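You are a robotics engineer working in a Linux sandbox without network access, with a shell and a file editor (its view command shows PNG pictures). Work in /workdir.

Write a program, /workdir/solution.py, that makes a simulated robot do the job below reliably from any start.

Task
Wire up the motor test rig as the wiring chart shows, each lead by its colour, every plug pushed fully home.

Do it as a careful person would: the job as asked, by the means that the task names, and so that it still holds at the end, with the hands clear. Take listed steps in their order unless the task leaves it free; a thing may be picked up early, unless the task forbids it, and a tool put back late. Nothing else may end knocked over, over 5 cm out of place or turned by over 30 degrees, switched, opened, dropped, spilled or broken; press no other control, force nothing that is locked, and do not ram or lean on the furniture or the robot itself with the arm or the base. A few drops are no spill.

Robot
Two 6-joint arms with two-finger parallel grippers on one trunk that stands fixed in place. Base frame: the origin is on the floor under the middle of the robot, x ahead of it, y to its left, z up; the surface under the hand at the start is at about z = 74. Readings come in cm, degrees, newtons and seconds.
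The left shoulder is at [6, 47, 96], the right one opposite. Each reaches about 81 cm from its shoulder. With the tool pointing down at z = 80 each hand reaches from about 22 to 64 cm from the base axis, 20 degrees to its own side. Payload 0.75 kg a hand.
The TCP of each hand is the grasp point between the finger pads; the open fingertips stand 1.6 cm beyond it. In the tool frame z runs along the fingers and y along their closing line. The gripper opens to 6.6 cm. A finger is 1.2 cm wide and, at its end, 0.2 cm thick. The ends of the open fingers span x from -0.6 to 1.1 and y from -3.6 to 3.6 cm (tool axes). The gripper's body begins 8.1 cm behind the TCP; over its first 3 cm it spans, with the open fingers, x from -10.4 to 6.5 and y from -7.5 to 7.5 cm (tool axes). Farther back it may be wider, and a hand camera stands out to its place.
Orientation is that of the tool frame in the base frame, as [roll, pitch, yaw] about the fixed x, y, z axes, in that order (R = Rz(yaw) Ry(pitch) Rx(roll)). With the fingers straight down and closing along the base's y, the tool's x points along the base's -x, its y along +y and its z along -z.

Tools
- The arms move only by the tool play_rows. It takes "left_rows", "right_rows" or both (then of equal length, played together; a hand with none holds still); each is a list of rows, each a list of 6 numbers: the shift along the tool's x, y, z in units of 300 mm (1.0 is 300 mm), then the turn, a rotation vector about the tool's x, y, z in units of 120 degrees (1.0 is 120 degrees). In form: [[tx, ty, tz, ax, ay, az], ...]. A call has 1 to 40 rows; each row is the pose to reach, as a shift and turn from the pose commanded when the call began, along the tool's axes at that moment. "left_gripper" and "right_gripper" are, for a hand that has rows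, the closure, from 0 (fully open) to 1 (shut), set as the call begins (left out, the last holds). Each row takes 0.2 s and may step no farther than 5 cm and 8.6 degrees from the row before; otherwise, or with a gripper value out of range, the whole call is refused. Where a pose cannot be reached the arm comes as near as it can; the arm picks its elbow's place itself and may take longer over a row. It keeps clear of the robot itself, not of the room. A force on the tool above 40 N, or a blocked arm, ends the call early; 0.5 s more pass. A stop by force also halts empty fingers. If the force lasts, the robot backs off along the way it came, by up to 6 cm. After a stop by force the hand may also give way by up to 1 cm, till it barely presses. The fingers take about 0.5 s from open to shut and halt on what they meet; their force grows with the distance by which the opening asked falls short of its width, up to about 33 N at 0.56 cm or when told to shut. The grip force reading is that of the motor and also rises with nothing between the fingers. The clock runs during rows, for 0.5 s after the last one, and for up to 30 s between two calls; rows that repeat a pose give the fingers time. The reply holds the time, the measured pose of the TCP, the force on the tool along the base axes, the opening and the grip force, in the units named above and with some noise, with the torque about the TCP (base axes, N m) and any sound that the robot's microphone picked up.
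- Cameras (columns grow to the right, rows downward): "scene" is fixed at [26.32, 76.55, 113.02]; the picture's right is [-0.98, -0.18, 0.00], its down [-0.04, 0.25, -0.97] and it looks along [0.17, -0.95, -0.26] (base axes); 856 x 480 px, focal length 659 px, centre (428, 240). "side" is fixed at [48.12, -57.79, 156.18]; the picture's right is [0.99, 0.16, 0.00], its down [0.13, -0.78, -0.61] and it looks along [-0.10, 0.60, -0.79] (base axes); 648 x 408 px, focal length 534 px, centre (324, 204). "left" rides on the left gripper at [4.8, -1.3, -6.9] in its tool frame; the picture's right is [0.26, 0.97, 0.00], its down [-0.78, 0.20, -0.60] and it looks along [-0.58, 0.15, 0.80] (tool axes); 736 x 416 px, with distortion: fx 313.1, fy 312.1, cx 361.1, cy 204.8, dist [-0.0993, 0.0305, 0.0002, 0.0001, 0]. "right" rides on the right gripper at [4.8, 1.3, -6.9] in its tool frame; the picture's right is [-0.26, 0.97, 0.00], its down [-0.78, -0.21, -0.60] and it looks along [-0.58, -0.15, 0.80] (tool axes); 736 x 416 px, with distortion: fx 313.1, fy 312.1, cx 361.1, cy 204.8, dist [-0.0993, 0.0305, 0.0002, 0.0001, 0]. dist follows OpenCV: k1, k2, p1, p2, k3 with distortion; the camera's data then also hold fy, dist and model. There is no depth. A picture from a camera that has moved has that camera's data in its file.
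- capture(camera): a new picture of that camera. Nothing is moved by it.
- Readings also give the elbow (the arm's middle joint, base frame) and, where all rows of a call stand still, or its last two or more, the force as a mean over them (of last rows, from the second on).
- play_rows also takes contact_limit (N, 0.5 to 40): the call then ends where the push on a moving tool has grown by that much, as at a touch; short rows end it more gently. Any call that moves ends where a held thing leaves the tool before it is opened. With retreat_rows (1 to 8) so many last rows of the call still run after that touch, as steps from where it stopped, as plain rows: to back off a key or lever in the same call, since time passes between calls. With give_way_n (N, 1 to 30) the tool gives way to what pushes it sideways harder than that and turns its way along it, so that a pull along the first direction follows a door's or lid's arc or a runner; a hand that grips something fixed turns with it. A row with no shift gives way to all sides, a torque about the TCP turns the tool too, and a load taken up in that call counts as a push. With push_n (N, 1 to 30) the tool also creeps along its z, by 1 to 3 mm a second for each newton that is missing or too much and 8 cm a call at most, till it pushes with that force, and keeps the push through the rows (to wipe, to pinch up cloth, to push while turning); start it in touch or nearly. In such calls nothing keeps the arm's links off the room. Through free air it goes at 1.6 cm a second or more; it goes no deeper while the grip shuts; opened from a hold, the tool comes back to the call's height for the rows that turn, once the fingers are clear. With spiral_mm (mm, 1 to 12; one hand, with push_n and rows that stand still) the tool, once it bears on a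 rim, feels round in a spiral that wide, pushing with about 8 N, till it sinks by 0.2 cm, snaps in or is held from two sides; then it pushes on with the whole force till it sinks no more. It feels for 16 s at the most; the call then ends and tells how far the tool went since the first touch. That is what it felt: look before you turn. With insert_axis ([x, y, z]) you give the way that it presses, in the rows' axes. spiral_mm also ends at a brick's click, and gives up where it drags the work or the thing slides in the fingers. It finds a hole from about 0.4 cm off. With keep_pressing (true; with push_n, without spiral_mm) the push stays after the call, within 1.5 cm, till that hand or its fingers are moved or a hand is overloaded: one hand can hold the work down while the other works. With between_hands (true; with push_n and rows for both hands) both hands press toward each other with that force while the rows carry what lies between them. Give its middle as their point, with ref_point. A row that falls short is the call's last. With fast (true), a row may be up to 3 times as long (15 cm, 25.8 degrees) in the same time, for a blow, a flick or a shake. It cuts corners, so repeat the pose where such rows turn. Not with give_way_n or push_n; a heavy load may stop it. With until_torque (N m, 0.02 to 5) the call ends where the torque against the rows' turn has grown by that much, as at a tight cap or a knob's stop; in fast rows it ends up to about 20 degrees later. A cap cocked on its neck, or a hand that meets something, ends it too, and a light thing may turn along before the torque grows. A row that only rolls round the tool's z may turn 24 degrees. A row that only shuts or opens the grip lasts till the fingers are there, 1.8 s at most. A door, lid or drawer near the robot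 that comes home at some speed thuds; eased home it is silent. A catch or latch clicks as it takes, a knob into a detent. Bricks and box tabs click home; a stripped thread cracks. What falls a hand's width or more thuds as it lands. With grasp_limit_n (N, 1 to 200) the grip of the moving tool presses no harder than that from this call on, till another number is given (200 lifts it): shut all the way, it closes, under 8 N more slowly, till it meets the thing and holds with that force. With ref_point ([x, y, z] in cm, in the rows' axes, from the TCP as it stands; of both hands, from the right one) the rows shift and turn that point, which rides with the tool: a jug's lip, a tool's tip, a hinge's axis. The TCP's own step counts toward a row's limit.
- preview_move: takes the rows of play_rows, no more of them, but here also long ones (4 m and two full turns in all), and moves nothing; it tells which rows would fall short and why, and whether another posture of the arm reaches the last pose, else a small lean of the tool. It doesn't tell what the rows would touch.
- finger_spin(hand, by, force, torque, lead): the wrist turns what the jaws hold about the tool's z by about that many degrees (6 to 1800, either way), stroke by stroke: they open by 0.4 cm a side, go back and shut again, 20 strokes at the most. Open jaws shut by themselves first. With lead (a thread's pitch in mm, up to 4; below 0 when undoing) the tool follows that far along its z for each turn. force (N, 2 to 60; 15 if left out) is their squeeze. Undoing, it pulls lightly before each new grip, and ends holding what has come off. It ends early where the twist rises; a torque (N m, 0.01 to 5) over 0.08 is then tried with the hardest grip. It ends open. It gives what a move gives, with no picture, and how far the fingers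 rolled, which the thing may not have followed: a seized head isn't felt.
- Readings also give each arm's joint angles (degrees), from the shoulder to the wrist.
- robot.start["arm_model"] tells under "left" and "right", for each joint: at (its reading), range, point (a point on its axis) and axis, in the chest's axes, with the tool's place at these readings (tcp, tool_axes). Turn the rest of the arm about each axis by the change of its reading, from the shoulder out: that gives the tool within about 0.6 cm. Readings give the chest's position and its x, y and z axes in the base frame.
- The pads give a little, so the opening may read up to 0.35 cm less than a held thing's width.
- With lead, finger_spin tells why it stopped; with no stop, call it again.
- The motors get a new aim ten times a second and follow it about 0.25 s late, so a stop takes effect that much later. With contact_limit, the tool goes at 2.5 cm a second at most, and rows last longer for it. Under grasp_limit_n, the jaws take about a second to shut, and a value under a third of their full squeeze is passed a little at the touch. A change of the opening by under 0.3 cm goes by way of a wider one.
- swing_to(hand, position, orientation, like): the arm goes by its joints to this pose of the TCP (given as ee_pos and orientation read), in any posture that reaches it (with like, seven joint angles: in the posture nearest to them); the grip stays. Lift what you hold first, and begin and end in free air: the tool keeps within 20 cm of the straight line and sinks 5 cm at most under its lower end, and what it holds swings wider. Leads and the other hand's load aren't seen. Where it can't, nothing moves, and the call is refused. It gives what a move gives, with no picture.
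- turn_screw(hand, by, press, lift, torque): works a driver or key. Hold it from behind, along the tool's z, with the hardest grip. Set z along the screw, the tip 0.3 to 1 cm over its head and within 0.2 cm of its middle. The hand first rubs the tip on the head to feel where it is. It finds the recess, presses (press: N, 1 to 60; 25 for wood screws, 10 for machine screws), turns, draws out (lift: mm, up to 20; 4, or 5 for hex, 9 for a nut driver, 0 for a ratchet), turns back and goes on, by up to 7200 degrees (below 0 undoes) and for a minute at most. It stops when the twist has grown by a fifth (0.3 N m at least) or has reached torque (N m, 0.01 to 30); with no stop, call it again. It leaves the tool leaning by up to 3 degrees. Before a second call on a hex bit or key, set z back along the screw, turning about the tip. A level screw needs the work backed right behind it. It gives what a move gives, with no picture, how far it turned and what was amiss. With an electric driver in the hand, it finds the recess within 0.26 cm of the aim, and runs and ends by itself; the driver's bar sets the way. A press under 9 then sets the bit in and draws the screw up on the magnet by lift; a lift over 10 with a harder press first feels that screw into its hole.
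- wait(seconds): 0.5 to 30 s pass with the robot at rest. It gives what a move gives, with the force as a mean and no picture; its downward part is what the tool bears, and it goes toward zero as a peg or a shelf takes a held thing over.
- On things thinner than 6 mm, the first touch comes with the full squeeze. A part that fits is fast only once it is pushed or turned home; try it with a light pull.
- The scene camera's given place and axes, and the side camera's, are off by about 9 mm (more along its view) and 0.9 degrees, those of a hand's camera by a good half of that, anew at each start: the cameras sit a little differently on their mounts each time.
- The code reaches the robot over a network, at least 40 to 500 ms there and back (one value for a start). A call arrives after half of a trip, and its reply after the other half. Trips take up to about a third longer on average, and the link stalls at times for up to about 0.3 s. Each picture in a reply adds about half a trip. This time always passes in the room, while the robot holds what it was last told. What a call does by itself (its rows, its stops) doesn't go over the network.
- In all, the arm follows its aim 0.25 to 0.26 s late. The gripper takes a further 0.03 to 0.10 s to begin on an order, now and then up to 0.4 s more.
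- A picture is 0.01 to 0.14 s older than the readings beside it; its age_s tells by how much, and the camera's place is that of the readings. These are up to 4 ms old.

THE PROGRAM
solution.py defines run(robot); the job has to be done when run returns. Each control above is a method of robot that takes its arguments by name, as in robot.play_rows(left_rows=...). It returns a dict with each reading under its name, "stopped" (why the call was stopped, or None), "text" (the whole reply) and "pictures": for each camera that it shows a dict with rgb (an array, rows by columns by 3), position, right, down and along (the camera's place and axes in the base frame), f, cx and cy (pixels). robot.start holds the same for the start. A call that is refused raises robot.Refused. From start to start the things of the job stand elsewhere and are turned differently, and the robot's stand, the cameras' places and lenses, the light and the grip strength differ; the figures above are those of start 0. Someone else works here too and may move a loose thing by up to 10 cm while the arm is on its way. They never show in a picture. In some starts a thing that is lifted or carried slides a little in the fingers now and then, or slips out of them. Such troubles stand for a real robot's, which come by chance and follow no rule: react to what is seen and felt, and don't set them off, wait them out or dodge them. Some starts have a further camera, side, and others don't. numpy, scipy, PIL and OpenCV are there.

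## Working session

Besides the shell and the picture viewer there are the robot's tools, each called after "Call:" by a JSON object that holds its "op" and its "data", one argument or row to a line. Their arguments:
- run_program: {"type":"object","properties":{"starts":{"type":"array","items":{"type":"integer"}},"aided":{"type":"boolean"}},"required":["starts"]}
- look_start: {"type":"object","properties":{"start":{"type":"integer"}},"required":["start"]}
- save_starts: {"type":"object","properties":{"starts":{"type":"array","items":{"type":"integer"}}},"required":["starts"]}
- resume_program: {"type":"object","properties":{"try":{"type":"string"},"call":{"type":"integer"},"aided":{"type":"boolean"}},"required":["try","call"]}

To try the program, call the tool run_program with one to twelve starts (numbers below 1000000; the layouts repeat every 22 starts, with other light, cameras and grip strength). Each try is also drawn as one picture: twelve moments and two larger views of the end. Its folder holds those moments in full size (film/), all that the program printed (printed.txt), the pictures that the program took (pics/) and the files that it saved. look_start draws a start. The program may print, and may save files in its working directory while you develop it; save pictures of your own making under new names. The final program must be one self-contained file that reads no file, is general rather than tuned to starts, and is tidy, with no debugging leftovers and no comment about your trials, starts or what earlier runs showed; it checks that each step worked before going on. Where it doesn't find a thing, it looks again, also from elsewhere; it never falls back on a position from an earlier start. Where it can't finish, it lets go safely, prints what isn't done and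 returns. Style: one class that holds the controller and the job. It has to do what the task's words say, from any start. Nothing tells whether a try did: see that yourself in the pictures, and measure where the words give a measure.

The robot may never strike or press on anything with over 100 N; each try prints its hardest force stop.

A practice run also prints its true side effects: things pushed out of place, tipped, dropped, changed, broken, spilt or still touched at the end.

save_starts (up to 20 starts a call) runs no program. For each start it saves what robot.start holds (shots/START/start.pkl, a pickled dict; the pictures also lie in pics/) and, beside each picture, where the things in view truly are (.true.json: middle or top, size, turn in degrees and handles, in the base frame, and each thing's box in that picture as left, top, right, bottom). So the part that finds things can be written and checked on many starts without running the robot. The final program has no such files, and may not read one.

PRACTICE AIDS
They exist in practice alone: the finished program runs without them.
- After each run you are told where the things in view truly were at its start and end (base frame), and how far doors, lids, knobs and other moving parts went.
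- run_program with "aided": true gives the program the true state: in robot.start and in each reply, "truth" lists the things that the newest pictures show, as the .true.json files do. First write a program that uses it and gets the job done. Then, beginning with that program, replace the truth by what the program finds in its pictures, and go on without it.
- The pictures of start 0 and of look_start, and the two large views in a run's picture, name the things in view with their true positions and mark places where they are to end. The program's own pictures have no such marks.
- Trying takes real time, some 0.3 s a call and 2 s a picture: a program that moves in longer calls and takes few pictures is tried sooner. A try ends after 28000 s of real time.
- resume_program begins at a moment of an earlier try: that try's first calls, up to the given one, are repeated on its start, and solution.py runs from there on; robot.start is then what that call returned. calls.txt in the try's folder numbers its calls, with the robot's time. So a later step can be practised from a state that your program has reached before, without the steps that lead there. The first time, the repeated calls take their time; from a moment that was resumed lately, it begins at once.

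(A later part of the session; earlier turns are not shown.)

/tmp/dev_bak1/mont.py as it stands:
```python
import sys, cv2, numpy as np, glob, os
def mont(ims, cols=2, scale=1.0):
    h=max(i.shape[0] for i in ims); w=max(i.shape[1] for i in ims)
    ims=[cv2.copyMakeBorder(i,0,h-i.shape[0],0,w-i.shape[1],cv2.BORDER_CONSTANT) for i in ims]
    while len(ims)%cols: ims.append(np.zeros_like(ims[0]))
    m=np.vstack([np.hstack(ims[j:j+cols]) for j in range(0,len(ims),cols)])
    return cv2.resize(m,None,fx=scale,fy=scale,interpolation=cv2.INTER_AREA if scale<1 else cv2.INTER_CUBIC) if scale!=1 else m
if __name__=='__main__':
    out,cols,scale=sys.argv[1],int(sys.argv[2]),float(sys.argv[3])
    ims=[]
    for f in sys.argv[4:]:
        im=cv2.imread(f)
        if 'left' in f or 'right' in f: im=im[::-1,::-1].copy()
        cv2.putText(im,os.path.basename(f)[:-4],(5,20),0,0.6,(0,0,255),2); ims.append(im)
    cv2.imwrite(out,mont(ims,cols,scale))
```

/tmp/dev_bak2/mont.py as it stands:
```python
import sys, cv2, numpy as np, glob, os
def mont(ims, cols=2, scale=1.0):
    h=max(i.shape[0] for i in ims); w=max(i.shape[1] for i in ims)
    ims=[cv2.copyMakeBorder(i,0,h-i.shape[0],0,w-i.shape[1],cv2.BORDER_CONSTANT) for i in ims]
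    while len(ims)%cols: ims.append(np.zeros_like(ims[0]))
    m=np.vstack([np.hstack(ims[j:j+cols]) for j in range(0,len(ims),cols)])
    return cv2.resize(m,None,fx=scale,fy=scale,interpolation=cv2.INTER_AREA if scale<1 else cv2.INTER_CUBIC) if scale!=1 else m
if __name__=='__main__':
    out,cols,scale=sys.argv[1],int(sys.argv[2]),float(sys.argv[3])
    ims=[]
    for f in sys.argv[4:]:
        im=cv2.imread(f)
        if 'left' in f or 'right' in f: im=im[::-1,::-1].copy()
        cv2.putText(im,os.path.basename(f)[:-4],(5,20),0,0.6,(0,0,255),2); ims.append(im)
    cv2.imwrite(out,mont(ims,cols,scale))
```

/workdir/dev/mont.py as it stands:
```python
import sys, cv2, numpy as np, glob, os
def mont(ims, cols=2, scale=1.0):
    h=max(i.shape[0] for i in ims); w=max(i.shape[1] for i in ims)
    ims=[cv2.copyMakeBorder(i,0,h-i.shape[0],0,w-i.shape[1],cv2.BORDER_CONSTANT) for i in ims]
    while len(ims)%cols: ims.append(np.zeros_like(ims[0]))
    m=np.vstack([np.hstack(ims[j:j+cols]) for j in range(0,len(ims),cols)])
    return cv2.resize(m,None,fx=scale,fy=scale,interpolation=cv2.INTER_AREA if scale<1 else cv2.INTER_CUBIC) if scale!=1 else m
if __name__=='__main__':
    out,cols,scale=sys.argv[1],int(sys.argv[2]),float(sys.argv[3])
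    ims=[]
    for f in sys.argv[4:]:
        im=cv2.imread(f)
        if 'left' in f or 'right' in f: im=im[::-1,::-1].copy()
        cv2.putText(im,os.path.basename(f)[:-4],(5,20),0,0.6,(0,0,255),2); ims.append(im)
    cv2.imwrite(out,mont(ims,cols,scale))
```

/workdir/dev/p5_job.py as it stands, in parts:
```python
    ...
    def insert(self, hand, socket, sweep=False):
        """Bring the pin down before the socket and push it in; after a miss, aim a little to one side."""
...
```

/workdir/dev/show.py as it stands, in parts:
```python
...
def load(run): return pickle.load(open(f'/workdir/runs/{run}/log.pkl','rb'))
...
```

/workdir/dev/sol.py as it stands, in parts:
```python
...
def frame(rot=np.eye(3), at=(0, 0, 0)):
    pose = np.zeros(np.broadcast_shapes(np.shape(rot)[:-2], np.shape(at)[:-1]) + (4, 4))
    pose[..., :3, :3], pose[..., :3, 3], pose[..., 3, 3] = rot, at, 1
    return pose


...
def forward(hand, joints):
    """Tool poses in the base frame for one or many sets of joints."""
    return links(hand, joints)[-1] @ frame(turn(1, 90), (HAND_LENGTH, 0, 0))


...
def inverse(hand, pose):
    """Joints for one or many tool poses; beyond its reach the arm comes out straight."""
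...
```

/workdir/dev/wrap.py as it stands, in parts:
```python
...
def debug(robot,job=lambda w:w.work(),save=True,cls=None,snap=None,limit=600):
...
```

Call:
{"op": "run_program", "data": {
  "starts": [0,3],
  "aided": true
}}

```text
start 0: the program ran to its end; ended at 1078 s after 522 calls; force stops 0; side effects: none; picture: runs/016_start0/film.png
truly, at the start (base frame, cm): red test lead middle [35.6, 10.3, 75.7]; red plug middle [33.8, -3.1, 76.0], turned 180.0 degrees; red plug middle [37.4, -3.1, 76.0], turned 1.0 degrees; yellow test lead middle [35.7, -27.1, 75.7]; yellow plug middle [33.8, -13.7, 76.0], turned 0.0 degrees; yellow plug middle [37.5, -13.7, 76.0], turned 180.0 degrees; black test lead middle [42.6, 13.4, 75.6]; black plug middle [40.8, -3.1, 76.0], turned 0.0 degrees; black plug middle [44.4, -3.0, 76.0], turned 0.0 degrees; green test lead middle [42.7, -27.0, 75.7]; green plug middle [40.8, -13.7, 76.0], turned 177.0 degrees; green plug middle [44.4, -13.7, 76.0], turned 180.0 degrees; blue test lead middle [49.7, -27.0, 75.7]; blue plug middle [47.8, -13.6, 76.0], turned 180.0 degrees; blue plug middle [51.4, -13.6, 76.0], turned 179.0 degrees; motor test rig middle [48.1, -8.3, 81.0], turned -90.0 degrees
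truly, at the end (base frame, cm): red test lead middle [41.4, 7.6, 77.3]; red plug middle [53.7, 5.3, 79.4], turned 91.0 degrees; red plug middle [53.7, 15.9, 79.4], turned 92.0 degrees; yellow test lead middle [35.7, -27.1, 75.7]; yellow plug middle [33.9, -13.7, 76.0], turned 1.0 degrees; yellow plug middle [37.5, -13.7, 76.0], turned 179.0 degrees; black test lead middle [41.2, 4.3, 77.1]; black plug middle [53.8, -13.4, 79.4], turned 90.0 degrees; black plug middle [53.8, 21.5, 79.4], turned 91.0 degrees; green test lead middle [42.2, -26.0, 77.7]; green plug middle [53.9, -18.2, 79.4], turned 89.0 degrees; green plug middle [53.9, -32.2, 79.4], turned 89.0 degrees; blue test lead middle [46.1, -33.2, 77.6]; blue plug middle [53.8, -23.0, 79.4], turned 94.0 degrees; blue plug middle [53.9, -37.4, 79.4], turned 91.0 degrees; motor test rig middle [48.2, -8.3, 81.0], turned -90.0 degrees
Setback: the fingers did not close on a plug
Setback: the plug is not where it was
Setback: the plug is not where it was
Setback: the plug is not where it was
Setback: the plug is not where it was
Setback: the plug is not where it was
Setback: the plug is not where it was
Setback: the plug is not where it was
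Setback: the plug is not where it was
Setback: the plug is not where it was
Setback: the plug is not where it was
Setback: the plug is not where it was
Setback: the plug is not where it was
Setback: the plug is not where it was
Setback: the plug is not where it was
Setback: the plug is not where it was
Setback: the plug is not where it was
Setback: the plug is not where it was
Setback: the plug is not where it was
Setback: the plug is not where it was
Setback: the plug is not where it was
Setback: the plug is not where it was
Setback: the plug is not where it was
Setback: the plug is not where it was
Setback: the plug is not where it was
Setback: the plug is not where it was
Setback: the plug is not where it was
Setback: the plug is not where it was
Setback: the plug is not where it was
Setback: the plug is not where it was
Setback: the plug is not where it was
Setback: the plug is not where it was
calls 522 clock 1077.9 real 1713

start 3: the program ran to its end; ended at 581 s after 374 calls; force stops 0; side effects: none; picture: runs/016_start3/film.png
truly, at the start (base frame, cm): red test lead middle [32.8, 15.9, 75.7]; red plug middle [31.6, 2.5, 76.0], turned -178.0 degrees; red plug middle [35.2, 2.6, 76.0], turned 4.0 degrees; yellow test lead middle [34.6, -21.4, 75.7]; yellow plug middle [32.1, -8.1, 76.0], turned 3.0 degrees; yellow plug middle [35.7, -7.9, 76.0], turned -177.0 degrees; black test lead middle [39.6, 19.3, 75.6]; black plug middle [38.6, 2.8, 76.0], turned 3.0 degrees; black plug middle [42.2, 3.0, 76.0], turned 3.0 degrees; green test lead middle [41.6, -21.1, 75.7]; green plug middle [39.1, -7.8, 76.0], turned 179.0 degrees; green plug middle [42.7, -7.6, 76.0], turned -178.0 degrees; blue test lead middle [48.5, -20.8, 75.7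]; blue plug middle [46.1, -7.4, 76.0], turned -178.0 degrees; blue plug middle [49.7, -7.3, 76.0], turned -178.0 degrees; motor test rig middle [46.2, -2.1, 81.0], turned -87.0 degrees
truly, at the end (base frame, cm): red test lead middle [38.9, 13.7, 77.3]; red plug middle [51.2, 11.7, 79.4], turned -90.0 degrees; red plug middle [50.7, 22.3, 79.4], turned -88.0 degrees; yellow test lead middle [38.7, 0.2, 77.3]; yellow plug middle [51.3, 6.5, 79.4], turned -88.0 degrees; yellow plug middle [51.8, -2.2, 79.4], turned 93.0 degrees; black test lead middle [42.0, 10.6, 77.7]; black plug middle [52.1, -6.9, 79.4], turned 93.0 degrees; black plug middle [50.4, 27.9, 79.4], turned 95.0 degrees; green test lead middle [40.5, -19.3, 77.5]; green plug middle [52.3, -11.8, 79.4], turned 90.0 degrees; green plug middle [53.0, -25.7, 79.4], turned 90.0 degrees; blue test lead middle [44.6, -26.8, 77.7]; blue plug middle [52.6, -16.5, 79.4], turned -89.0 degrees; blue plug middle [53.2, -30.9, 79.4], turned 95.0 degrees
Setback: the fingers did not close on a plug
Setback: the plug is not where it was
Setback: the plug is not seen to sit well in the fingers
All ten plugs are home.
calls 374 clock 580.6 real 1213
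```

```bash
cd /workdir; cat > dev/brief.sh <<'E'
#!/bin/bash
grep -E "PLAN|SETBACK|AGAIN|PULL|UNSETTLE|>>|find_seated|fingers [01]|Error" /workdir/runs/$1/debug.txt | sed -e 's/array//g; s/RuntimeError//; s/  */ /g' | cut -c1-${2:-130}
E
chmod +x dev/brief.sh; dev/brief.sh 016_start0 | head -75
```

```text
[0] UNSETTLE 4.0
[24] PLAN voltmeter - right from [ 3.12 -5.63] 92 pitch 33 skew,roll [ -5. -20.] spot None
[33] fingers 1.08 33.1
[50] >> None snap
[54] find_seated blue voltmeter - depth 1.74 s 1.0 true [([ 5.7 , -28.87, 4. ])]
[54] PLAN voltmeter + right from [-3.72 -5.61] 91 pitch 27 skew,roll [-0. 0.] spot None
[63] fingers 0.0 25.3
[63] SETBACK connect ('the fingers did not close on a plug')
[68] PLAN voltmeter + right from [-4.55 -5.52] 90 pitch 27 skew,roll [-0. 0.] spot None
[77] fingers 1.01 33.2
[94] >> None snap
[98] find_seated green voltmeter + depth 1.8 s 1.0 true [([ 5.8 , -23.67, 4. ])]
[98] PLAN motor S- right from [-0.39 -5.62] 92 pitch 27 skew,roll [ -0. -10.] spot None
[100] SETBACK connect ('the plug is not where it was')
[102] PLAN motor S- right from [-2.2 -6.69] 84 pitch 27 skew,roll [-0. 0.] spot None
[111] fingers 1.03 32.6
[127] >> None snap
[131] find_seated blue motor S- depth 1.68 s 1.0 true [([ 5.7 , -14.47, 4. ])]
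[131] PLAN motor S+ right from [-7.28 -5.51] 88 pitch 27 skew,roll [-0. 0.] spot None
[133] SETBACK connect ('the plug is not where it was')
[137] PLAN motor S+ right from [-7.37 -5.88] 91 pitch 27 skew,roll [-0. 0.] spot None
[139] SETBACK connect ('the plug is not where it was')
[141] PLAN motor S+ right from [-7.35 -5.75] 88 pitch 27 skew,roll [-0. 0.] spot None
[143] SETBACK connect ('the plug is not where it was')
[145] PLAN motor S+ right from [-7.33 -5.76] 88 pitch 27 skew,roll [-0. 0.] spot None
[147] SETBACK connect ('the plug is not where it was')
[149] PLAN motor S+ right from [-7.34 -5.74] 88 pitch 27 skew,roll [-0. 0.] spot None
[151] SETBACK connect ('the plug is not where it was')
[155] PLAN motor S+ right from [-7.37 -5.89] 91 pitch 27 skew,roll [-0. 0.] spot None
[157] SETBACK connect ('the plug is not where it was')
[159] PLAN motor S+ right from [-7.34 -5.74] 87 pitch 27 skew,roll [-0. 0.] spot None
[161] SETBACK connect ('the plug is not where it was')
[161] PLAN supply - left from [-3.72 6.18] -91 pitch 27 skew,roll [0. 5.] spot None
[170] fingers 1.04 32.8
[186] >> None snap
[190] find_seated black supply - depth 1.82 s 0.73 true [([ 5.6 , 30.03, 4. ])]
[195] PLAN supply + left from [-10.63 6.18] -86 pitch 33 skew,roll [-0. 0.] spot None
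[198] UNSETTLE 0.8
[204] fingers 1.04 33.0
[221] >> None snap
[225] find_seated red supply + depth 1.73 s 1.0 true [([ 5.6 , 24.43, 4. ])]
[225] PLAN ammeter IN left from [-14.32 6.17] -90 pitch 27 skew,roll [-0. 0.] spot None
[233] fingers 1.05 33.3
[249] >> None snap
[253] find_seated red ammeter IN depth 1.72 s 1.0 true [([ 5.6 , 13.83, 4. ])]
[253] PLAN motor - right from [-7.32 6.24] -91 pitch 21 skew,roll [10. 20.] spot None
[256] SETBACK connect ('the plug is not where it was')
[262] PLAN motor - right from [-7.33 6.1 ] -89 pitch 21 skew,roll [10. 20.] spot None
[265] SETBACK connect ('the plug is not where it was')
[271] PLAN motor - right from [-7.37 6.14] -90 pitch 21 skew,roll [10. 20.] spot None
[274] SETBACK connect ('the plug is not where it was')
[279] PLAN motor - right from [-7.36 6.22] -93 pitch 21 skew,roll [15. 20.] spot None
[289] fingers 1.0 32.9
[311] find_seated black motor - depth 2.06 s 0.5 true [([ 5.1 , -4.87, 4. ])]
[313] find_seated black motor - depth 1.09 s 0.52 true [([ 5.1 , -4.87, 4. ])]
[315] find_seated black motor - depth 1.15 s 0.49 true [([ 5.1 , -4.87, 4. ])]
[317] find_seated black motor - depth 1.97 s 0.65 true [([ 5.1 , -4.87, 4. ])]
[317] AGAIN motor -
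[327] fingers 1.02 33.0
[332] PULL motor -
[360] >> None snap
[364] find_seated black motor - depth 1.77 s 0.56 true [([ 5.7 , -4.87, 4. ])]
[366] find_seated black motor - depth 1.77 s 0.85 true [([ 5.7 , -4.87, 4. ])]
[366] PLAN motor + right from [-10.67 -5.68] 92 pitch 27 skew,roll [-0. 0.] spot None
[368] SETBACK connect ('the plug is not where it was')
[372] PLAN motor + right from [-10.74 -5.64] 91 pitch 27 skew,roll [-0. 0.] spot None
[374] SETBACK connect ('the plug is not where it was')
[378] PLAN motor + right from [-10.73 -5.67] 91 pitch 27 skew,roll [-0. 0.] spot None
[380] SETBACK connect ('the plug is not where it was')
[384] PLAN motor + right from [-10.72 -5.64] 91 pitch 27 skew,roll [-0. 0.] spot None
[386] SETBACK connect ('the plug is not where it was')
[390] PLAN motor + right from [-10.73 -5.65] 91 pitch 27 skew,roll [-0. 0.] spot None
[392] SETBACK connect ('the plug is not where it was')
[396] PLAN motor + right from [-10.71 -5.69] 91 pitch 27 skew,roll [-0. 0.] spot None
[398] SETBACK connect ('the plug is not where it was')
```

View /workdir/runs/016_start3/film.png

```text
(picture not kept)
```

```bash
cd /workdir; grep -E "^\[(5[5-9]|6[0-3]|13[1-3]|139|25[4-6]|36[7-8]|374)\]" runs/016_start0/debug.txt | cut -c1-200; python3 dev/show.py 016_start0 133 139 256 368 59 198
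```

```text
[55]  travel right [-3.68 -8.14  6.21] err [-0.08 -0.25 -0.16] q [ 29. -49.  89.  36.  40. -88.]
[56]  look right 130 0.9 at [-3.87 -8.36  6.03] res [ 0.01 -0.06 -0.04] [ 0.13  0.09 -0.04]
[56]    find_plugs green [-3.71 -5.5 ] 90 s1.00 e[-0.01  0.17 -0.01] [-7.33 -5.46] 91 s1.00 e[-0.03  0.21 -0.01]
[57]  glide [-3.7  -7.26  4.69] err [0.13 0.12 0.01]
[58]  glide [-3.7  -6.62  3.45] err [ 0.02 -0.08  0.14]
[59]  look right 106 0.91 at [-3.71 -6.74  3.59] res [-0.01 -0.08 -0.01] [ 0.12 -0.   -0.01]
[60]  glide [-3.71 -6.06  2.47] err [ 0.31 -0.01  0.36]
[61]  glide [-3.71 -5.69  1.75] err [ 0.93 -0.01  0.89]
[62]  glide [-3.71 -5.69  1.75] err [0.76 0.06 0.86]
[63]  fingers 0.0 25.3
[63] SETBACK connect RuntimeError('the fingers did not close on a plug')
[131]  look right 194 0.86 at [  2.47 -14.42   9.75] res [ 0.    0.01 -0.01] [ 0.1   0.16 -0.05]
[131]    find_seated blue motor S- depth 1.68 s 1.0 true [array([  5.7 , -14.47,   4.  ])]
[131] PLAN motor S+ right from [-7.28 -5.51] 88 pitch 27 skew,roll [-0.  0.] spot None
[131]   via [array([-7.4, -8. ,  9. ])]
[132]  travel right [-7.38 -8.03  6.21] err [0.21 2.34 0.86] q [  32.  -52.   97.   52.   36. -102.]
[133]  look right 92 0.97 at [-7.21 -5.69  7.06] res [-0.01 -0.02 -0.02] [ 0.03 -0.01 -0.06]
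[133]    find_plugs green [-7.35 -5.78] -89 s0.75 part e[-0.04 -0.91 -0.01]
[133] SETBACK connect RuntimeError('the plug is not where it was')
[133]   via [array([-7.2, -5.7,  9. ])]
[139]  look right 70 0.93 at [-6.04 -6.98  6.18] res [ 0.01 -0.05 -0.04] [ 0.09  0.03 -0.05]
[139]    find_plugs green [-7.37 -5.72] 91 s1.00 part e[-0.07  0.15 -0.01]
[139] SETBACK connect RuntimeError('the plug is not where it was')
[139]   via [array([-6., -7.,  9.])]
[254]   via [array([-9.6,  7.8,  9. ])]
[255]  travel right [-9.6   7.84  6.07] err [-4.21  6.11 -2.68] q [ 74. -14.  31. -40.  77. 169.]
[256]  look right 54 0.87 at [-13.76  13.92   3.36] res [ 0.01 -0.01 -0.03] [-0.01 -0.   -0.02]
[256]    find_plugs black [-7.54  6.12] -77 s0.55 part e[-0.13  0.21 -0.01]
[256] SETBACK connect RuntimeError('the plug is not where it was')
[367]  travel right [-10.6   -8.21   6.21] err [ 1.26  2.8  -0.26] q [  34.  -52.   98.   51.   35. -103.]
[368]  look right 55 0.93 at [-9.34 -5.43  5.96] res [ 0.01 -0.02  0.  ] [ 0.    0.   -0.01]
[368]    find_plugs yellow [-10.68  -5.48] -88 s0.88 part e[ 0.04 -0.81 -0.01] [-14.29  -5.43] -86 s0.72 part e[-0.05 -0.76 -0.01]
[368] SETBACK connect RuntimeError('the plug is not where it was')
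[368]   via [array([-9.3, -5.4,  9. ])]
[374]  look right 54 0.93 at [-9.45 -6.08  6.16] res [ 0.   -0.02  0.  ] [ 0.01 -0.   -0.02]
[374]    find_plugs yellow [-10.68  -5.4 ] 91 s1.00 part e[ 0.01  0.27 -0.01] [-14.31  -5.41] -87 s0.82 part e[-0.08 -0.74 -0.01]
[374] SETBACK connect RuntimeError('the plug is not where it was')
[374]   via [array([-9.5, -6.1,  9. ])]
```

View /workdir/v/a.jpg

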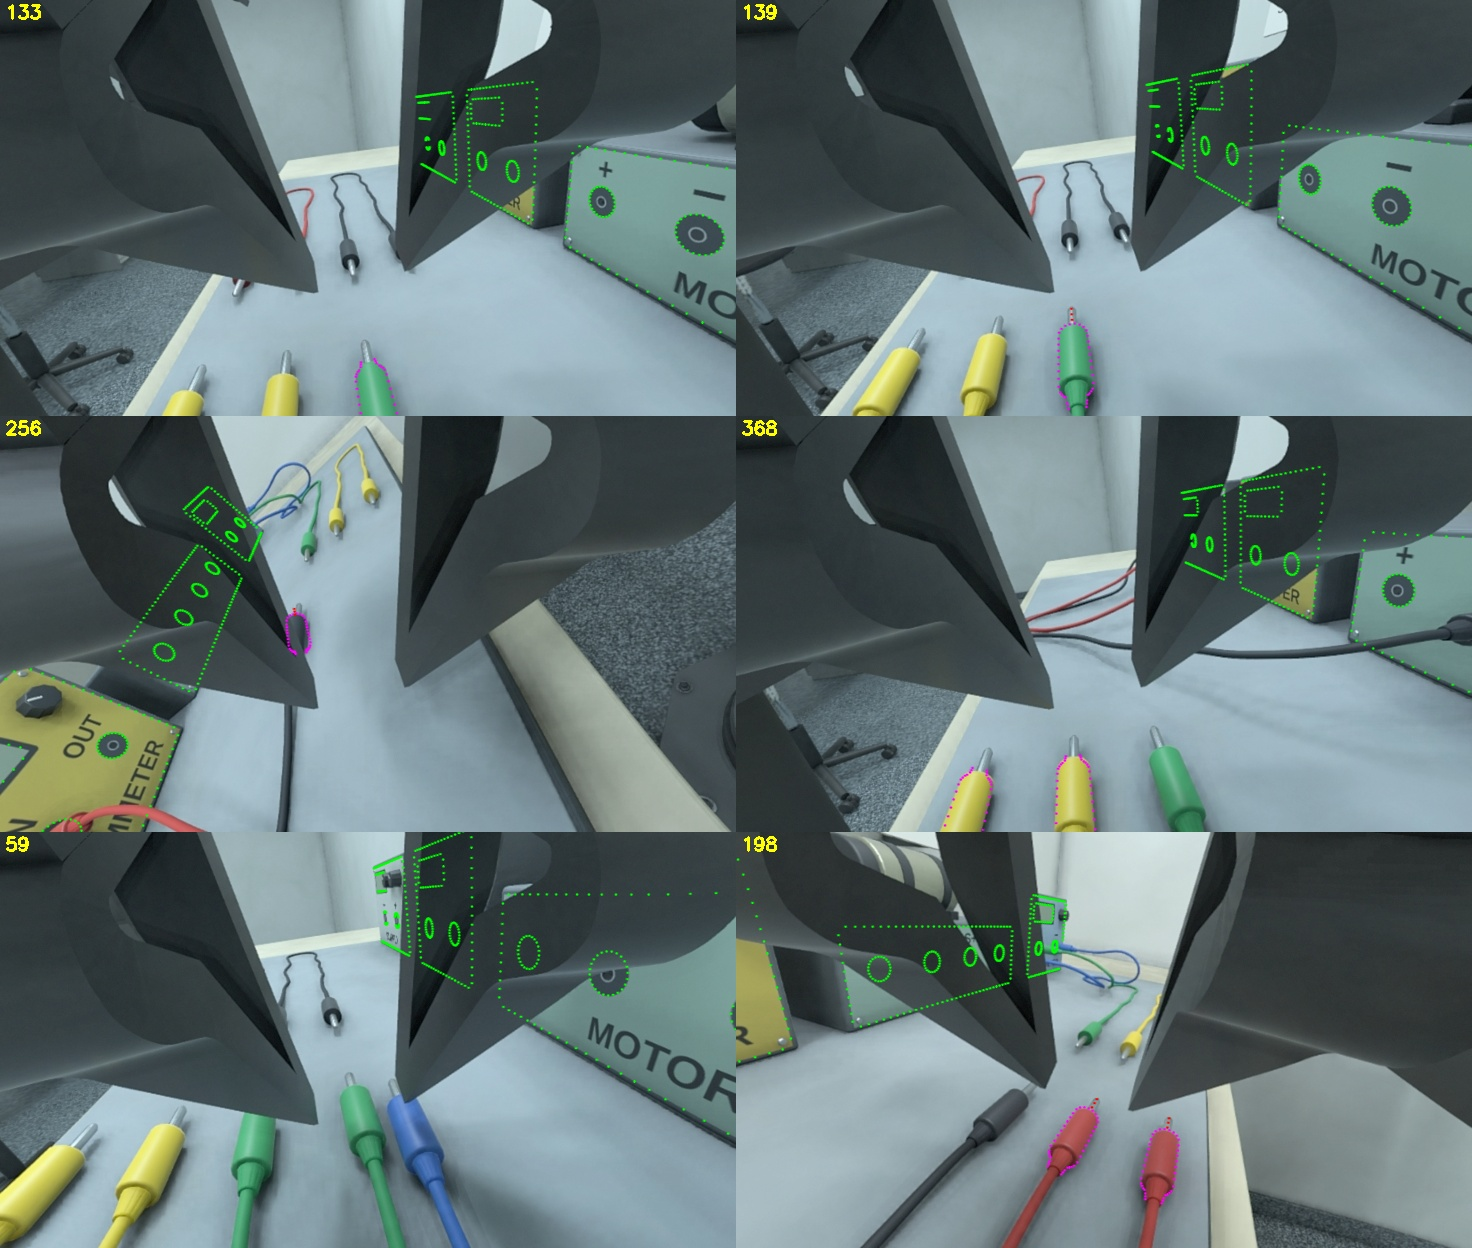

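```bash
cd /workdir; python3 - <<'E'
import sys; sys.path.insert(0,'dev')
from show import *
D=load('016_start0'); G,S=pickle.load(open('runs/016_start0/states.pkl','rb'))
def J(r,h): return inverse(h,frame(Rotation.from_euler('xyz',r[h+'_orientation'],degrees=True).as_matrix(),r[h+'_ee_pos']))
ks=sorted(S)
for i in list(range(128,146))+list(range(252,258))+list(range(365,369)):
    n,kw,r=D['log'][i]
    if n!='play_rows': continue
    h='left' if 'left_rows' in kw else 'right'
    nx=[k for k in ks if k>i][0]
    c=S[nx]['command'][h]; q=J(r,h)
    print(i+1,h,len(kw[h+'_rows']),'cmd-q',(c-q+sag(q)).round(1),'way',S[nx]['way'][h],'q',q.round(),'F',r[h+'_wrist_force'],[l for l in r['text'].split('\n') if not l.startswith(('left','right','clock','chest'))])
E
grep " travel " runs/016_start3/debug.txt | sed -e 's/  */ /g' | awk '{print}' | cut -c1-120 | head -60
```

```text
129 right 3 cmd-q [ 0.2  3.2 -5.3  4.2  6.1 -6.1] way [ 1. -1.  1.  1.  1. -1.] q [ 32. -45.  84. -26.  30.  50.] F [0.1, 1.0, -4.0] []
130 right 7 cmd-q [ 0.2  2.9 -6.1  4.4  7.  -6.6] way [-1.  1.  1.  1. -1. -1.] q [ 34. -54.  89. -24.  34.  49.] F [12.6, 7.3, -5.9] []
132 right 18 cmd-q [ 0.1  3.9 -5.  -8.   5.4  8.7] way [ 1. -1. -1. -1.  1.  1.] q [  32.  -52.   97.   52.   36. -102.] F [1.8, 0.2, 4.3] []
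134 right 21 cmd-q [-1.2  4.3 -8.1  2.6  6.7 -5.4] way [ 1.  1. -1.  1.  1. -1.] q [ 52. -71.  93. -18.  60.  67.] F [1.7, -0.3, -7.8] []
136 right 5 cmd-q [-1.2  6.7 -8.8  2.6  7.6 -4.2] way [-1.  1.  1.  1. -1. -1.] q [ 58. -55.  71.  -7.  67.  57.] F [-8.7, -13.7, -3.8] []
138 right 21 cmd-q [ 0.2  3.8 -5.  -7.2  5.3  7.9] way [ 1. -1. -1. -1.  1.  1.] q [  30.  -50.   94.   49.   38. -103.] F [-6.5, -4.1, 2.9] []
140 right 22 cmd-q [-1.2  4.5 -8.4  2.7  6.9 -5.5] way [-1.  1.  1.  1. -1. -1.] q [ 52. -71.  93. -17.  59.  66.] F [2.8, 1.2, -7.7] []
142 right 21 cmd-q [ 0.2  3.8 -4.7 -7.8  5.1  8.4] way [ 1. -1. -1. -1.  1.  1.] q [  30.  -51.   95.   51.   36. -102.] F [2.5, 2.3, 5.3] []
144 right 22 cmd-q [-1.1  4.4 -8.4  2.6  7.  -5.3] way [-1.  1.  1.  1. -1. -1.] q [ 52. -71.  93. -18.  59.  66.] F [2.0, 1.1, -8.5] []
146 right 21 cmd-q [ 0.2  3.5 -4.5 -7.8  5.   8.3] way [ 1. -1. -1. -1.  1.  1.] q [  30.  -51.   95.   51.   36. -102.] F [0.9, 1.2, 5.3] []
254 left 19 cmd-q [-1.5  0.4 -0.1  1.8 -0.7 -1.7] way [ 1. -1.  1. -1.  1.  1.] q [  -3. -126.  129.  -35.   57.   54.] F [8.6, -4.6, 4.9] []
255 right 31 cmd-q [-0.2  3.3 -3.3  3.2  2.  -5. ] way [ 1.  1.  1. -1. -1.  1.] q [ 74. -14.  31. -40.  77. 169.] F [-7.3, -24.0, 4.8] []
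257 right 3 cmd-q [-0.2  3.2 -3.3  3.4  2.6 -5.1] way [ 1. -1. -1.  1.  1. -1.] q [ 74. -14.  31. -40.  77. 169.] F [2.8, 9.2, 2.3] []
258 right 7 cmd-q [-0.5  2.3 -6.   4.   3.8 -6.3] way [-1. -1.  1.  1. -1. -1.] q [ 78. -18.  30. -39.  82. 169.] F [6.9, 31.7, -4.7] []
367 right 21 cmd-q [-0.1  3.3 -4.3 -7.9  5.7  8.5] way [ 1. -1. -1. -1.  1.  1.] q [  34.  -52.   98.   51.   35. -103.] F [2.5, 2.7, 5.4] []
369 right 23 cmd-q [-1.2  4.3 -8.4  2.7  7.2 -5.6] way [ 1.  1. -1.  1.  1. -1.] q [ 52. -72.  93. -18.  60.  67.] F [2.5, 2.7, -6.2] []
[7] travel left [-14.91 19.81 21.35] err [-0.36 -0.29 -0.52] q [-66. -84. 109. 24. 49. -59.]
[9] travel left [-5.74 10.82 18.28] err [-0.04 -0.27 0.24] q [-55. -49. 61. 16. 72. -56.]
[11] travel left [-5.8 17.96 11.38] err [0. 0.04 0.29] q [-56. -56. 89. 38. 49. -84.]
[13] travel left [-3.15 10.21 11.38] err [-0.06 0.22 -0.31] q [-49. -51. 81. 3. 35. 10.]
[16] travel right [-14.91 -19.81 21.35] err [-0.26 0.13 0.33] q [ 51. -93. 117. -13. 41. 25.]
[18] travel right [ -5.74 -10.82 18.28] err [0. 0.07 0.21] q [ 47. -58. 74. -7. 66. 42.]
[20] travel right [ -5.8 -17.96 11.38] err [ 0.16 -0.03 -0. ] q [ 45. -62. 100. -30. 41. 69.]
[22] travel right [ -3.15 -10.21 11.38] err [-0.11 0.09 -0.15] q [ 39. -55. 88. 14. 35. -33.]
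[24] travel right [-9.02 -3.6 39.66] err [-0.27 0.01 0.02] q [ 70. -67. 63. -52. 74. 68.]
[26] travel right [-14.1 1.18 18.54] err [ 0.38 -0.17 0.06] q [ 62. -48. 57. -6. 77. 56.]
[28] travel right [ 1.29 -8.43 5.75] err [-0.05 0.15 0.09] q [ 35. -44. 85. 47. 22. -98.]
[39] travel right [ -0.16 -28.57 9.28] err [-0.27 -0.19 -0.14] q [ 31. -62. 109. -56. 28. 69.]
[58] travel right [-3.68 -8.15 6.21] err [-0.15 -0.16 -0.21] q [ 36. -44. 81. 33. 43. -84.]
[70] travel right [-13.64 -7.91 17.65] err [ 0.02 -0.11 0.08] q [ 56. -62. 81. -7. 66. 51.]
[72] travel right [-4.26 -7.99 6.21] err [0.07 0.01 0.1 ] q [ 36. -44. 80. 35. 46. -90.]
[82] travel right [ 0.11 -23.47 9.35] err [-0.11 0.11 -0.03] q [ 34. -58. 98. -31. 33. 50.]
[101] travel right [-1.25 -7.98 6.12] err [-0.09 0.05 0.07] q [ 36. -45. 82. 33. 34. -89.]
[103] travel right [-2.03 -8.78 6.21] err [0.12 0.02 0.04] q [ 34. -44. 79. 34. 42. -81.]
[113] travel right [ -0.07 -14.38 9.38] err [-0.05 -0.06 -0.03] q [ 43. -52. 88. -30. 36. 57.]
[132] travel right [-7.29 -7.98 6.21] err [-0.19 0.02 0.15] q [ 39. -49. 89. 37. 39. -86.]
[142] travel right [-0. -9.57 9.25] err [0.04 0.1 0.29] q [ 47. -47. 77. -25. 43. 57.]
[163] travel left [-3.66 9.29 5.93] err [-0.43 -0.77 -0.41] q [-43. -41. 79. -34. 36. 81.]
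[173] travel left [-0.31 29.98 9.17] err [-0.51 0.39 -0.63] q [-40. -62. 110. 59. 29. -81.]
[192] travel left [-13.64 7.91 17.65] err [ 0.1 0.36 -0.09] q [-64. -51. 65. 17. 73. -66.]
[194] travel left [-15.16 1.06 17.01] err [ 0.16 0.02 -0.06] q [-70. -41. 50. 18. 73. -56.]
[196] travel left [-10.22 9.26 5.91] err [-0. 0.23 0. ] q [-47. -48. 91. -41. 32. 82.]
[207] travel left [-0.04 24.38 9.13] err [-0.26 -0.33 0.02] q [-47. -57. 100. 55. 36. -82.]
[226] travel left [-13.65 8.67 6.19] err [-0.25 0.14 -0.26] q [-53. -50. 92. -28. 32. 63.]
[236] travel left [-0.06 13.89 9.27] err [-0.12 0.11 -0.13] q [-52. -46. 77. 36. 45. -69.]
[255] travel left [-7.34 9.19 5.93] err [-0.11 0.27 -0.35] q [-46. -46. 89. -38. 30. 82.]
[265] travel left [-0.34 -4.21 9.03] err [ 0.02 0.33 -0.6 ] q [-60. -29. 54. 41. 28. -93.]
[285] travel right [ 1.15 -4.49 13.07] err [ 0.01 0.64 -0.69] q [ 49. -36. 50. -14. 65. 45.]
[287] travel right [-10.64 -8.21 6.21] err [-0. -0.18 -0.07] q [ 41. -52. 96. 39. 36. -88.]
[297] travel right [ 0.05 -0.29 9.15] err [ 0.01 -0.09 0.08] q [ 51. -40. 68. -18. 35. 59.]
[315] travel right [-14.27 -8.94 5.59] err [ 0.17 -0.11 -0.01] q [ 39. -55. 109. 74. 33. -123.]
[325] travel right [-0.13 8.24 9.06] err [-0.05 -0.09 0.12] q [ 59. -32. 58. -44. 30. 94.]
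[330] travel right [-4.25 4.04 6.86] err [-0.11 -0.06 -0.1 ] q [ 64. -31. 58. -45. 52. 83.]
[339] travel left [-6.18 5.05 5.93] err [-1.19 -1.14 -0.36] q [-66. -39. 75. 50. 36. -77.]
[349] travel left [-0.09 8.7 9.12] err [-0.08 -0.06 0.22] q [-58. -39. 68. 45. 48. -79.]
[367] travel left [ 1.96 29.79 13.39] err [-0. -0.01 -0.2 ] q [-31. -61. 90. 15. 50. -35.]
[369] travel left [ 1.15 8.39 13.07] err [-0.12 0.27 0.38] q [-53. -36. 48. 22. 67. -56.]
[372] travel right [ 1.96 -14.09 13.39] err [-0.01 0.21 -0.4 ] q [ 38. -47. 67. -8. 61. 34.]
```

```bash
cd /workdir; cat > dev/drift.py <<'E'
import sys; sys.path.insert(0,'/workdir/dev')
from show import *
run=sys.argv[1]; lo,hi=int(sys.argv[2]),int(sys.argv[3])
D=load(run); G,S=pickle.load(open(f'/workdir/runs/{run}/states.pkl','rb'))
def P(r,h): return frame(Rotation.from_euler('xyz',r[h+'_orientation'],degrees=True).as_matrix(),r[h+'_ee_pos'])
ks=sorted(S)
for i in range(lo,min(hi,len(D['log']))):
    n,kw,r=D['log'][i]
    if n!='play_rows': continue
    h='left' if 'left_rows' in kw else 'right'
    nx=[k for k in ks if k>i]
    if not nx: break
    c=S[nx[0]]['command'][h]; q=inverse(h,P(r,h)); way=S[nx[0]]['way'][h]
    e=c-q+sag(q)-way*JOINT_LAG; C=forward(h,q+e)
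    print(i+1,h[0],len(kw[h+'_rows']),kw.get(h+'_gripper','') and 'G',e.round(1),(C[:3,3]-P(r,h)[:3,3]).round(1),np.degrees(Rotation.from_matrix(C[:3,:3]@P(r,h)[:3,:3].T).as_rotvec()).round(1),round(norm(r[h+'_wrist_force'])),*[l for l in r['text'].split('\n') if not l.startswith(('left','right','clock','chest'))])
E
python3 dev/drift.py 016_start0 24 133 | sed 's/  */ /g'
```

```text
25 r 25 G [-0.4 0.3 0.4 -0.4 -0.1 0.1] [-0.1 -0.5 -0.5] [-0.6 0.5 -0.2] 11
27 r 3 [-0.1 0.5 0.2 -0.3 -0. 0.4] [-0.2 -0.2 -0.6] [-0.4 0.7 -0.2] 13
28 r 3 [-0.2 0.7 0.1 1. -0.3 -1.3] [-0. -0.3 -0.6] [-0.4 0.2 -0.1] 14
30 r 3 [-0.2 0.7 0.1 0.6 0.4 -0.9] [-0.2 -0.2 -0.6] [-0.2 0.6 0.3] 13
31 r 3 [-0. 1. -0.6 0.6 -0.2 -0.9] [ 0.2 0. -0.6] [-0.3 -0.1 0.1] 15
32 r 2 [ 0.1 1.3 0.5 0.7 0.1 -0.8] [-0.7 -0.3 -1.5] [-0.8 1.4 0.3] 11
33 r 3 G [-0. 3.4 0.3 0.4 -0.3 -0.5] [-1.1 -0.8 -3.4] [-1.9 2.9 -0.1] 8
34 r 5 [ 0.2 0.7 0. 0.5 -0.3 -0.4] [-0.1 0.1 -0.6] [-0.2 0.3 -0.1] 17
36 r 20 [-0.1 -1.6 1.2 -0.3 0.3 0.1] [-0.4 -0.4 0.6] [-0.2 -0.4 -0.1] 15
38 r 7 [ 0.2 0.5 0.2 -0.3 0.5 0.4] [-0.3 -0.2 -0.4] [-0.6 0.6 -0.2] 9
39 r 3 [ 0.1 0.5 0.1 -0.7 -0. 0.7] [-0.1 -0. -0.4] [-0.3 0.3 0.1] 11
41 r 3 [ 0.2 0.6 0.1 -1. 0.5 0.9] [-0.2 -0.1 -0.4] [-0.8 0.3 0. ] 13
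42 r 2 [ 0.1 0.5 0.2 -0.7 0.2 0.5] [-0.2 -0.1 -0.4] [-0.5 0.4 0.1] 12
44 r 2 [-0.1 0.4 0.3 -0.1 0.1 0. ] [-0.2 -0.3 -0.4] [-0.4 0.6 -0.1] 12
45 r 2 [-0.2 0.5 0.2 -0.3 0.3 -0. ] [-0.2 -0.3 -0.4] [-0.6 0.6 -0.1] 13
46 r 3 [-0.1 0.5 0.3 -1. -0.6 0.5] [-0.1 -0.1 -0.5] [-0.2 0.3 0.5] 11
47 r 2 [-0.2 0.7 0. -0.9 -0.1 0.3] [-0. -0.2 -0.5] [-0.6 0.4 0.3] 16
48 r 4 [-0.4 -1.3 0.3 -1.6 -0.9 1. ] [ 0.4 -0.1 1. ] [ 0.6 -1.6 0.4] 10
49 r 4 [-0.5 -1.5 -0.2 -2.1 -0.9 1.3] [ 0.9 -0. 1.5] [ 0.7 -2.5 0.5] 13
50 r 4 [-0.6 -1.7 -0.5 -1.7 -1. 1.1] [ 1.1 -0. 1.8] [ 1. -2.9 0.3] 15 heard: snap
51 r 3 [-0. 0.5 0.2 -0.6 0.3 0.5] [-0.3 -0.3 -0.5] [-0.6 0.6 -0.1] 10
52 r 3 G [-0.2 1.6 -0.2 -1. -0.1 0.6] [-0.2 -0.3 -1.2] [-0.7 1.1 0.1] 3
53 r 7 [-0. -1.6 0.2 -0.8 0.4 0.6] [ 0.2 -0.1 1.2] [ 0. -1.4 -0.1] 15
55 r 21 G [-0. 0.7 0.9 0.1 0. -0.1] [-0.7 -0.4 -1. ] [-0.7 1.5 -0. ] 7
57 r 4 [-0.1 0.5 0.6 0.6 -0.3 -0.5] [-0.3 -0.2 -0.6] [-0.1 0.6 -0.2] 14
58 r 3 [ 0. 0.7 0.6 0.8 -0.6 -0.6] [-0.3 -0.1 -0.7] [-0.2 0.5 -0.2] 12
60 r 3 [ 0.1 1.1 0.5 0.8 -0.1 -0.8] [-0.6 -0.2 -1.1] [-0.4 1.2 0.2] 11
61 r 3 [ 0.7 1.8 0.1 0.5 -0.3 -0.4] [-0.8 0.3 -1.6] [-0.7 1.3 0.6] 19
62 r 4 [1.1 2.5 1.5 0.1 0.4 0. ] [-2.3 -0.2 -2.9] [-2.1 3.8 1.1] 21
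63 r 3 G [ 0.8 2.8 1. -0.4 -0.3 -0.1] [-1.8 -0.4 -3. ] [-2.3 2.8 1.1] 25
64 r 3 G [ 1.2 5.3 1.1 -0.2 -0.5 -0.3] [-2.7 -0.7 -5. ] [-3.5 4.8 1.4] 4
65 r 7 [ 0.1 2.8 -4.2 -7. 5.6 7.4] [-0.2 -0.2 -1.1] [-3.4 4.7 1. ] 15
67 r 21 0.0 [-1. 3.2 -8.6 2.4 7.1 -5.3] [1.3 1.2 1.8] [-1.6 2.4 1.5] 8
69 r 21 G [ 0.1 2.9 -4.9 -6.8 5.5 7.8] [ 0. -0.1 -0.9] [-3.3 4.6 0.8] 5
71 r 4 [ 0.4 3.1 -5.4 -6. 6.7 6.3] [-0.1 0.1 -0.7] [-3.7 4.4 1.4] 10
72 r 4 [ 0.4 5.2 -6. -5.6 6.4 6. ] [-0.3 0.1 -2.3] [-3.9 5.5 1.5] 13
73 r 2 [-0. 0.8 -4.6 -5.9 6.4 6.4] [0.3 0. 0.8] [-2.5 3.1 0.9] 16
75 r 3 [ 0.2 2.7 -5.6 -5.6 6.1 5.9] [ 0.3 0.3 -0.4] [-2.7 3.4 1.3] 12
76 r 3 [ 0.2 2.7 -4.5 -5.6 5.8 5.8] [-0.2 0. -0.8] [-3.1 4. 1.4] 7
77 r 3 G [ 0.1 5. -3.7 -5.4 5.5 5.5] [-1.2 -0.7 -3.1] [-4.5 6.3 1.3] 10
78 r 5 [ 0.4 3.8 -6.6 -4.3 7.2 4.8] [ 0.2 0.6 -0.6] [-2.9 4.2 1.7] 11
80 r 20 [ 0.2 0.8 -4.9 6. 5.4 -9.3] [0.9 0.4 1.2] [-2.7 2.5 1.2] 15
82 r 8 [ 0.3 2.3 -5. 6.9 5.8 -9.9] [ 0.5 0.3 -0.2] [-3.3 4. 1.5] 13
83 r 3 [ 0.2 2.3 -5. 7.4 5.8 -10.3] [ 0.5 0.3 -0.2] [-3.3 3.9 1.3] 11
85 r 2 [ 0.1 2.3 -5.1 6.7 6.4 -9.5] [ 0.5 0.1 -0.2] [-3.2 4.2 1.2] 12
86 r 3 [ 0.3 2.6 -5.5 5.9 5.8 -9.2] [ 0.8 0.4 -0.2] [-3.3 3.5 1.8] 11
88 r 2 [ 0.3 2.7 -5.6 5.8 6.4 -8.8] [ 0.7 0.3 -0.2] [-3.3 3.9 1.4] 13
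89 r 3 [ 0.4 2.6 -5.4 5.4 6.3 -8.5] [ 0.6 0.3 -0.2] [-3.4 3.8 1.6] 13
90 r 2 [ 0.3 2.7 -5.7 5.3 6.3 -8.6] [ 0.8 0.3 -0.2] [-3.3 3.7 1.6] 15
91 r 2 [ 0.2 2.7 -5.7 4.9 6. -8.3] [ 0.9 0.3 -0.2] [-3.2 3.4 1.7] 18
92 r 4 [ 0.2 1.1 -5.6 4.9 6.1 -8.1] [1.2 0.5 1.2] [-2.5 2. 1.7] 6
93 r 4 [-0. 0.9 -6.1 4.4 5.8 -7.5] [1.7 0.5 1.6] [-1.9 0.9 1.7] 8
94 r 4 [-0.1 0.7 -6.5 3.5 5.7 -6.7] [2.1 0.5 2. ] [-1.8 0.1 1.7] 15 heard: snap
95 r 3 [ 0.6 2.7 -5.6 4.2 6.6 -7.1] [ 0.6 0.6 -0.4] [-3. 3.7 2.3] 3
96 r 3 G [ 0.4 3.9 -6.1 3.6 6.9 -5.9] [ 0.7 0.3 -1.1] [-3.3 4.3 1.4] 4
97 r 7 [ 0.8 1.4 -6.7 1.9 8.1 -4.5] [1.2 0.7 1.6] [-2.9 2.1 1.5] 15
99 r 18 G [ 0.2 5.8 -6.2 -7.7 5.4 8.1] [ 0.1 0.2 -2.9] [-3.9 5.6 1.2] 6
101 r 22 0.0 [-1.1 3.1 -7.7 2.5 6.8 -5.3] [1.1 0.9 1.5] [-2. 2.8 1.4] 15
103 r 20 G [ 0.1 3. -4.7 -7.1 5. 7.8] [ 0.1 -0.1 -1.1] [-3.3 4.4 0.7] 5
105 r 4 [ 0.4 3.3 -5.7 -6.3 6.8 6.4] [ 0. 0.1 -0.9] [-3.6 4.5 1.5] 12
106 r 4 [ 0.6 5.4 -5.9 -5.8 6.1 5.8] [-0.4 0.2 -2.5] [-3.9 5.4 1.7] 9
107 r 2 [ 0.1 0.9 -4.6 -6.3 6.1 6.2] [0.4 0. 0.7] [-2.6 2.6 1.3] 18
109 r 3 [ 0.1 2.8 -4.9 -6.1 6.2 6.3] [-0.1 -0.1 -0.9] [-3.2 4.2 1.2] 15
110 r 2 [ 0.1 2.9 -4.8 -5.8 6.1 6.1] [-0.1 -0.1 -0.9] [-3. 4.4 1.2] 15
111 r 3 G [ 0.1 5.2 -4.8 -5.6 5.7 6. ] [-0.7 -0.4 -2.9] [-4. 6.1 0.9] 10
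112 r 5 [ 0.3 4. -6.6 -4.9 7.2 5.5] [ 0.3 0.3 -0.9] [-3.2 4.5 1.1] 16
114 r 18 [ 0.2 1.3 -5.3 5.8 5.4 -8.9] [0.5 0.7 0.8] [-2.6 2.9 1.5] 16
116 r 8 [-0.1 2.9 -6. 5.6 5.8 -8.3] [ 0.7 0.7 -0.2] [-2.8 3.4 1.6] 13
117 r 3 [-0. 2.7 -3.9 5. 5.7 -7.8] [-0.1 -0.2 -1. ] [-4. 4.4 1.4] 5
119 r 2 [-0. 2.9 -5.3 5.5 5.4 -8.3] [ 0.5 0.4 -0.6] [-3. 3.6 1.7] 13
120 r 3 [-0.1 2.9 -5.1 5.2 5.5 -7.9] [ 0.3 0.3 -0.7] [-3.2 3.8 1.6] 14
122 r 2 [-0. 3.1 -5.2 4.9 5.6 -7.5] [ 0.3 0.3 -0.8] [-3.1 3.9 1.4] 14
123 r 2 [-0. 3.2 -5.4 4.8 5.9 -7.3] [ 0.4 0.3 -0.8] [-3.2 3.9 1.2] 15
124 r 3 [-0. 3.4 -5.7 4.5 6.1 -7.5] [ 0.5 0.3 -0.8] [-3.4 3.9 1.6] 17
125 r 2 [-0. 3.4 -5.5 3.8 5.8 -6.7] [ 0.5 0.2 -0.9] [-3.4 3.6 1.6] 16
126 r 4 [-0.4 1.6 -5.3 4.1 5.4 -7.2] [1. 0.2 0.6] [-2.2 2.1 1.7] 10
127 r 4 [-0.8 1.4 -5.9 4.1 5.6 -7.2] [1.5 0.1 1.1] [-1.9 1.5 1.3] 9 heard: snap
128 r 3 [ 0.1 3.2 -5.3 4.6 6. -7.1] [ 0.3 0.3 -0.9] [-3. 3.9 1.7] 10
129 r 3 G [ 0. 4.3 -5.8 4. 5.9 -6. ] [ 0.4 0.3 -1.7] [-3.2 4.2 1.1] 4
130 r 7 [ 0.3 1.7 -6.6 4.2 7.3 -6.5] [0.8 0.9 1.2] [-2.1 2.5 1.6] 16
132 r 18 G [-0. 5.1 -4.5 -7.8 5.1 8.5] [-0.4 -0.4 -2.8] [-4.7 6.4 0.9] 5
```

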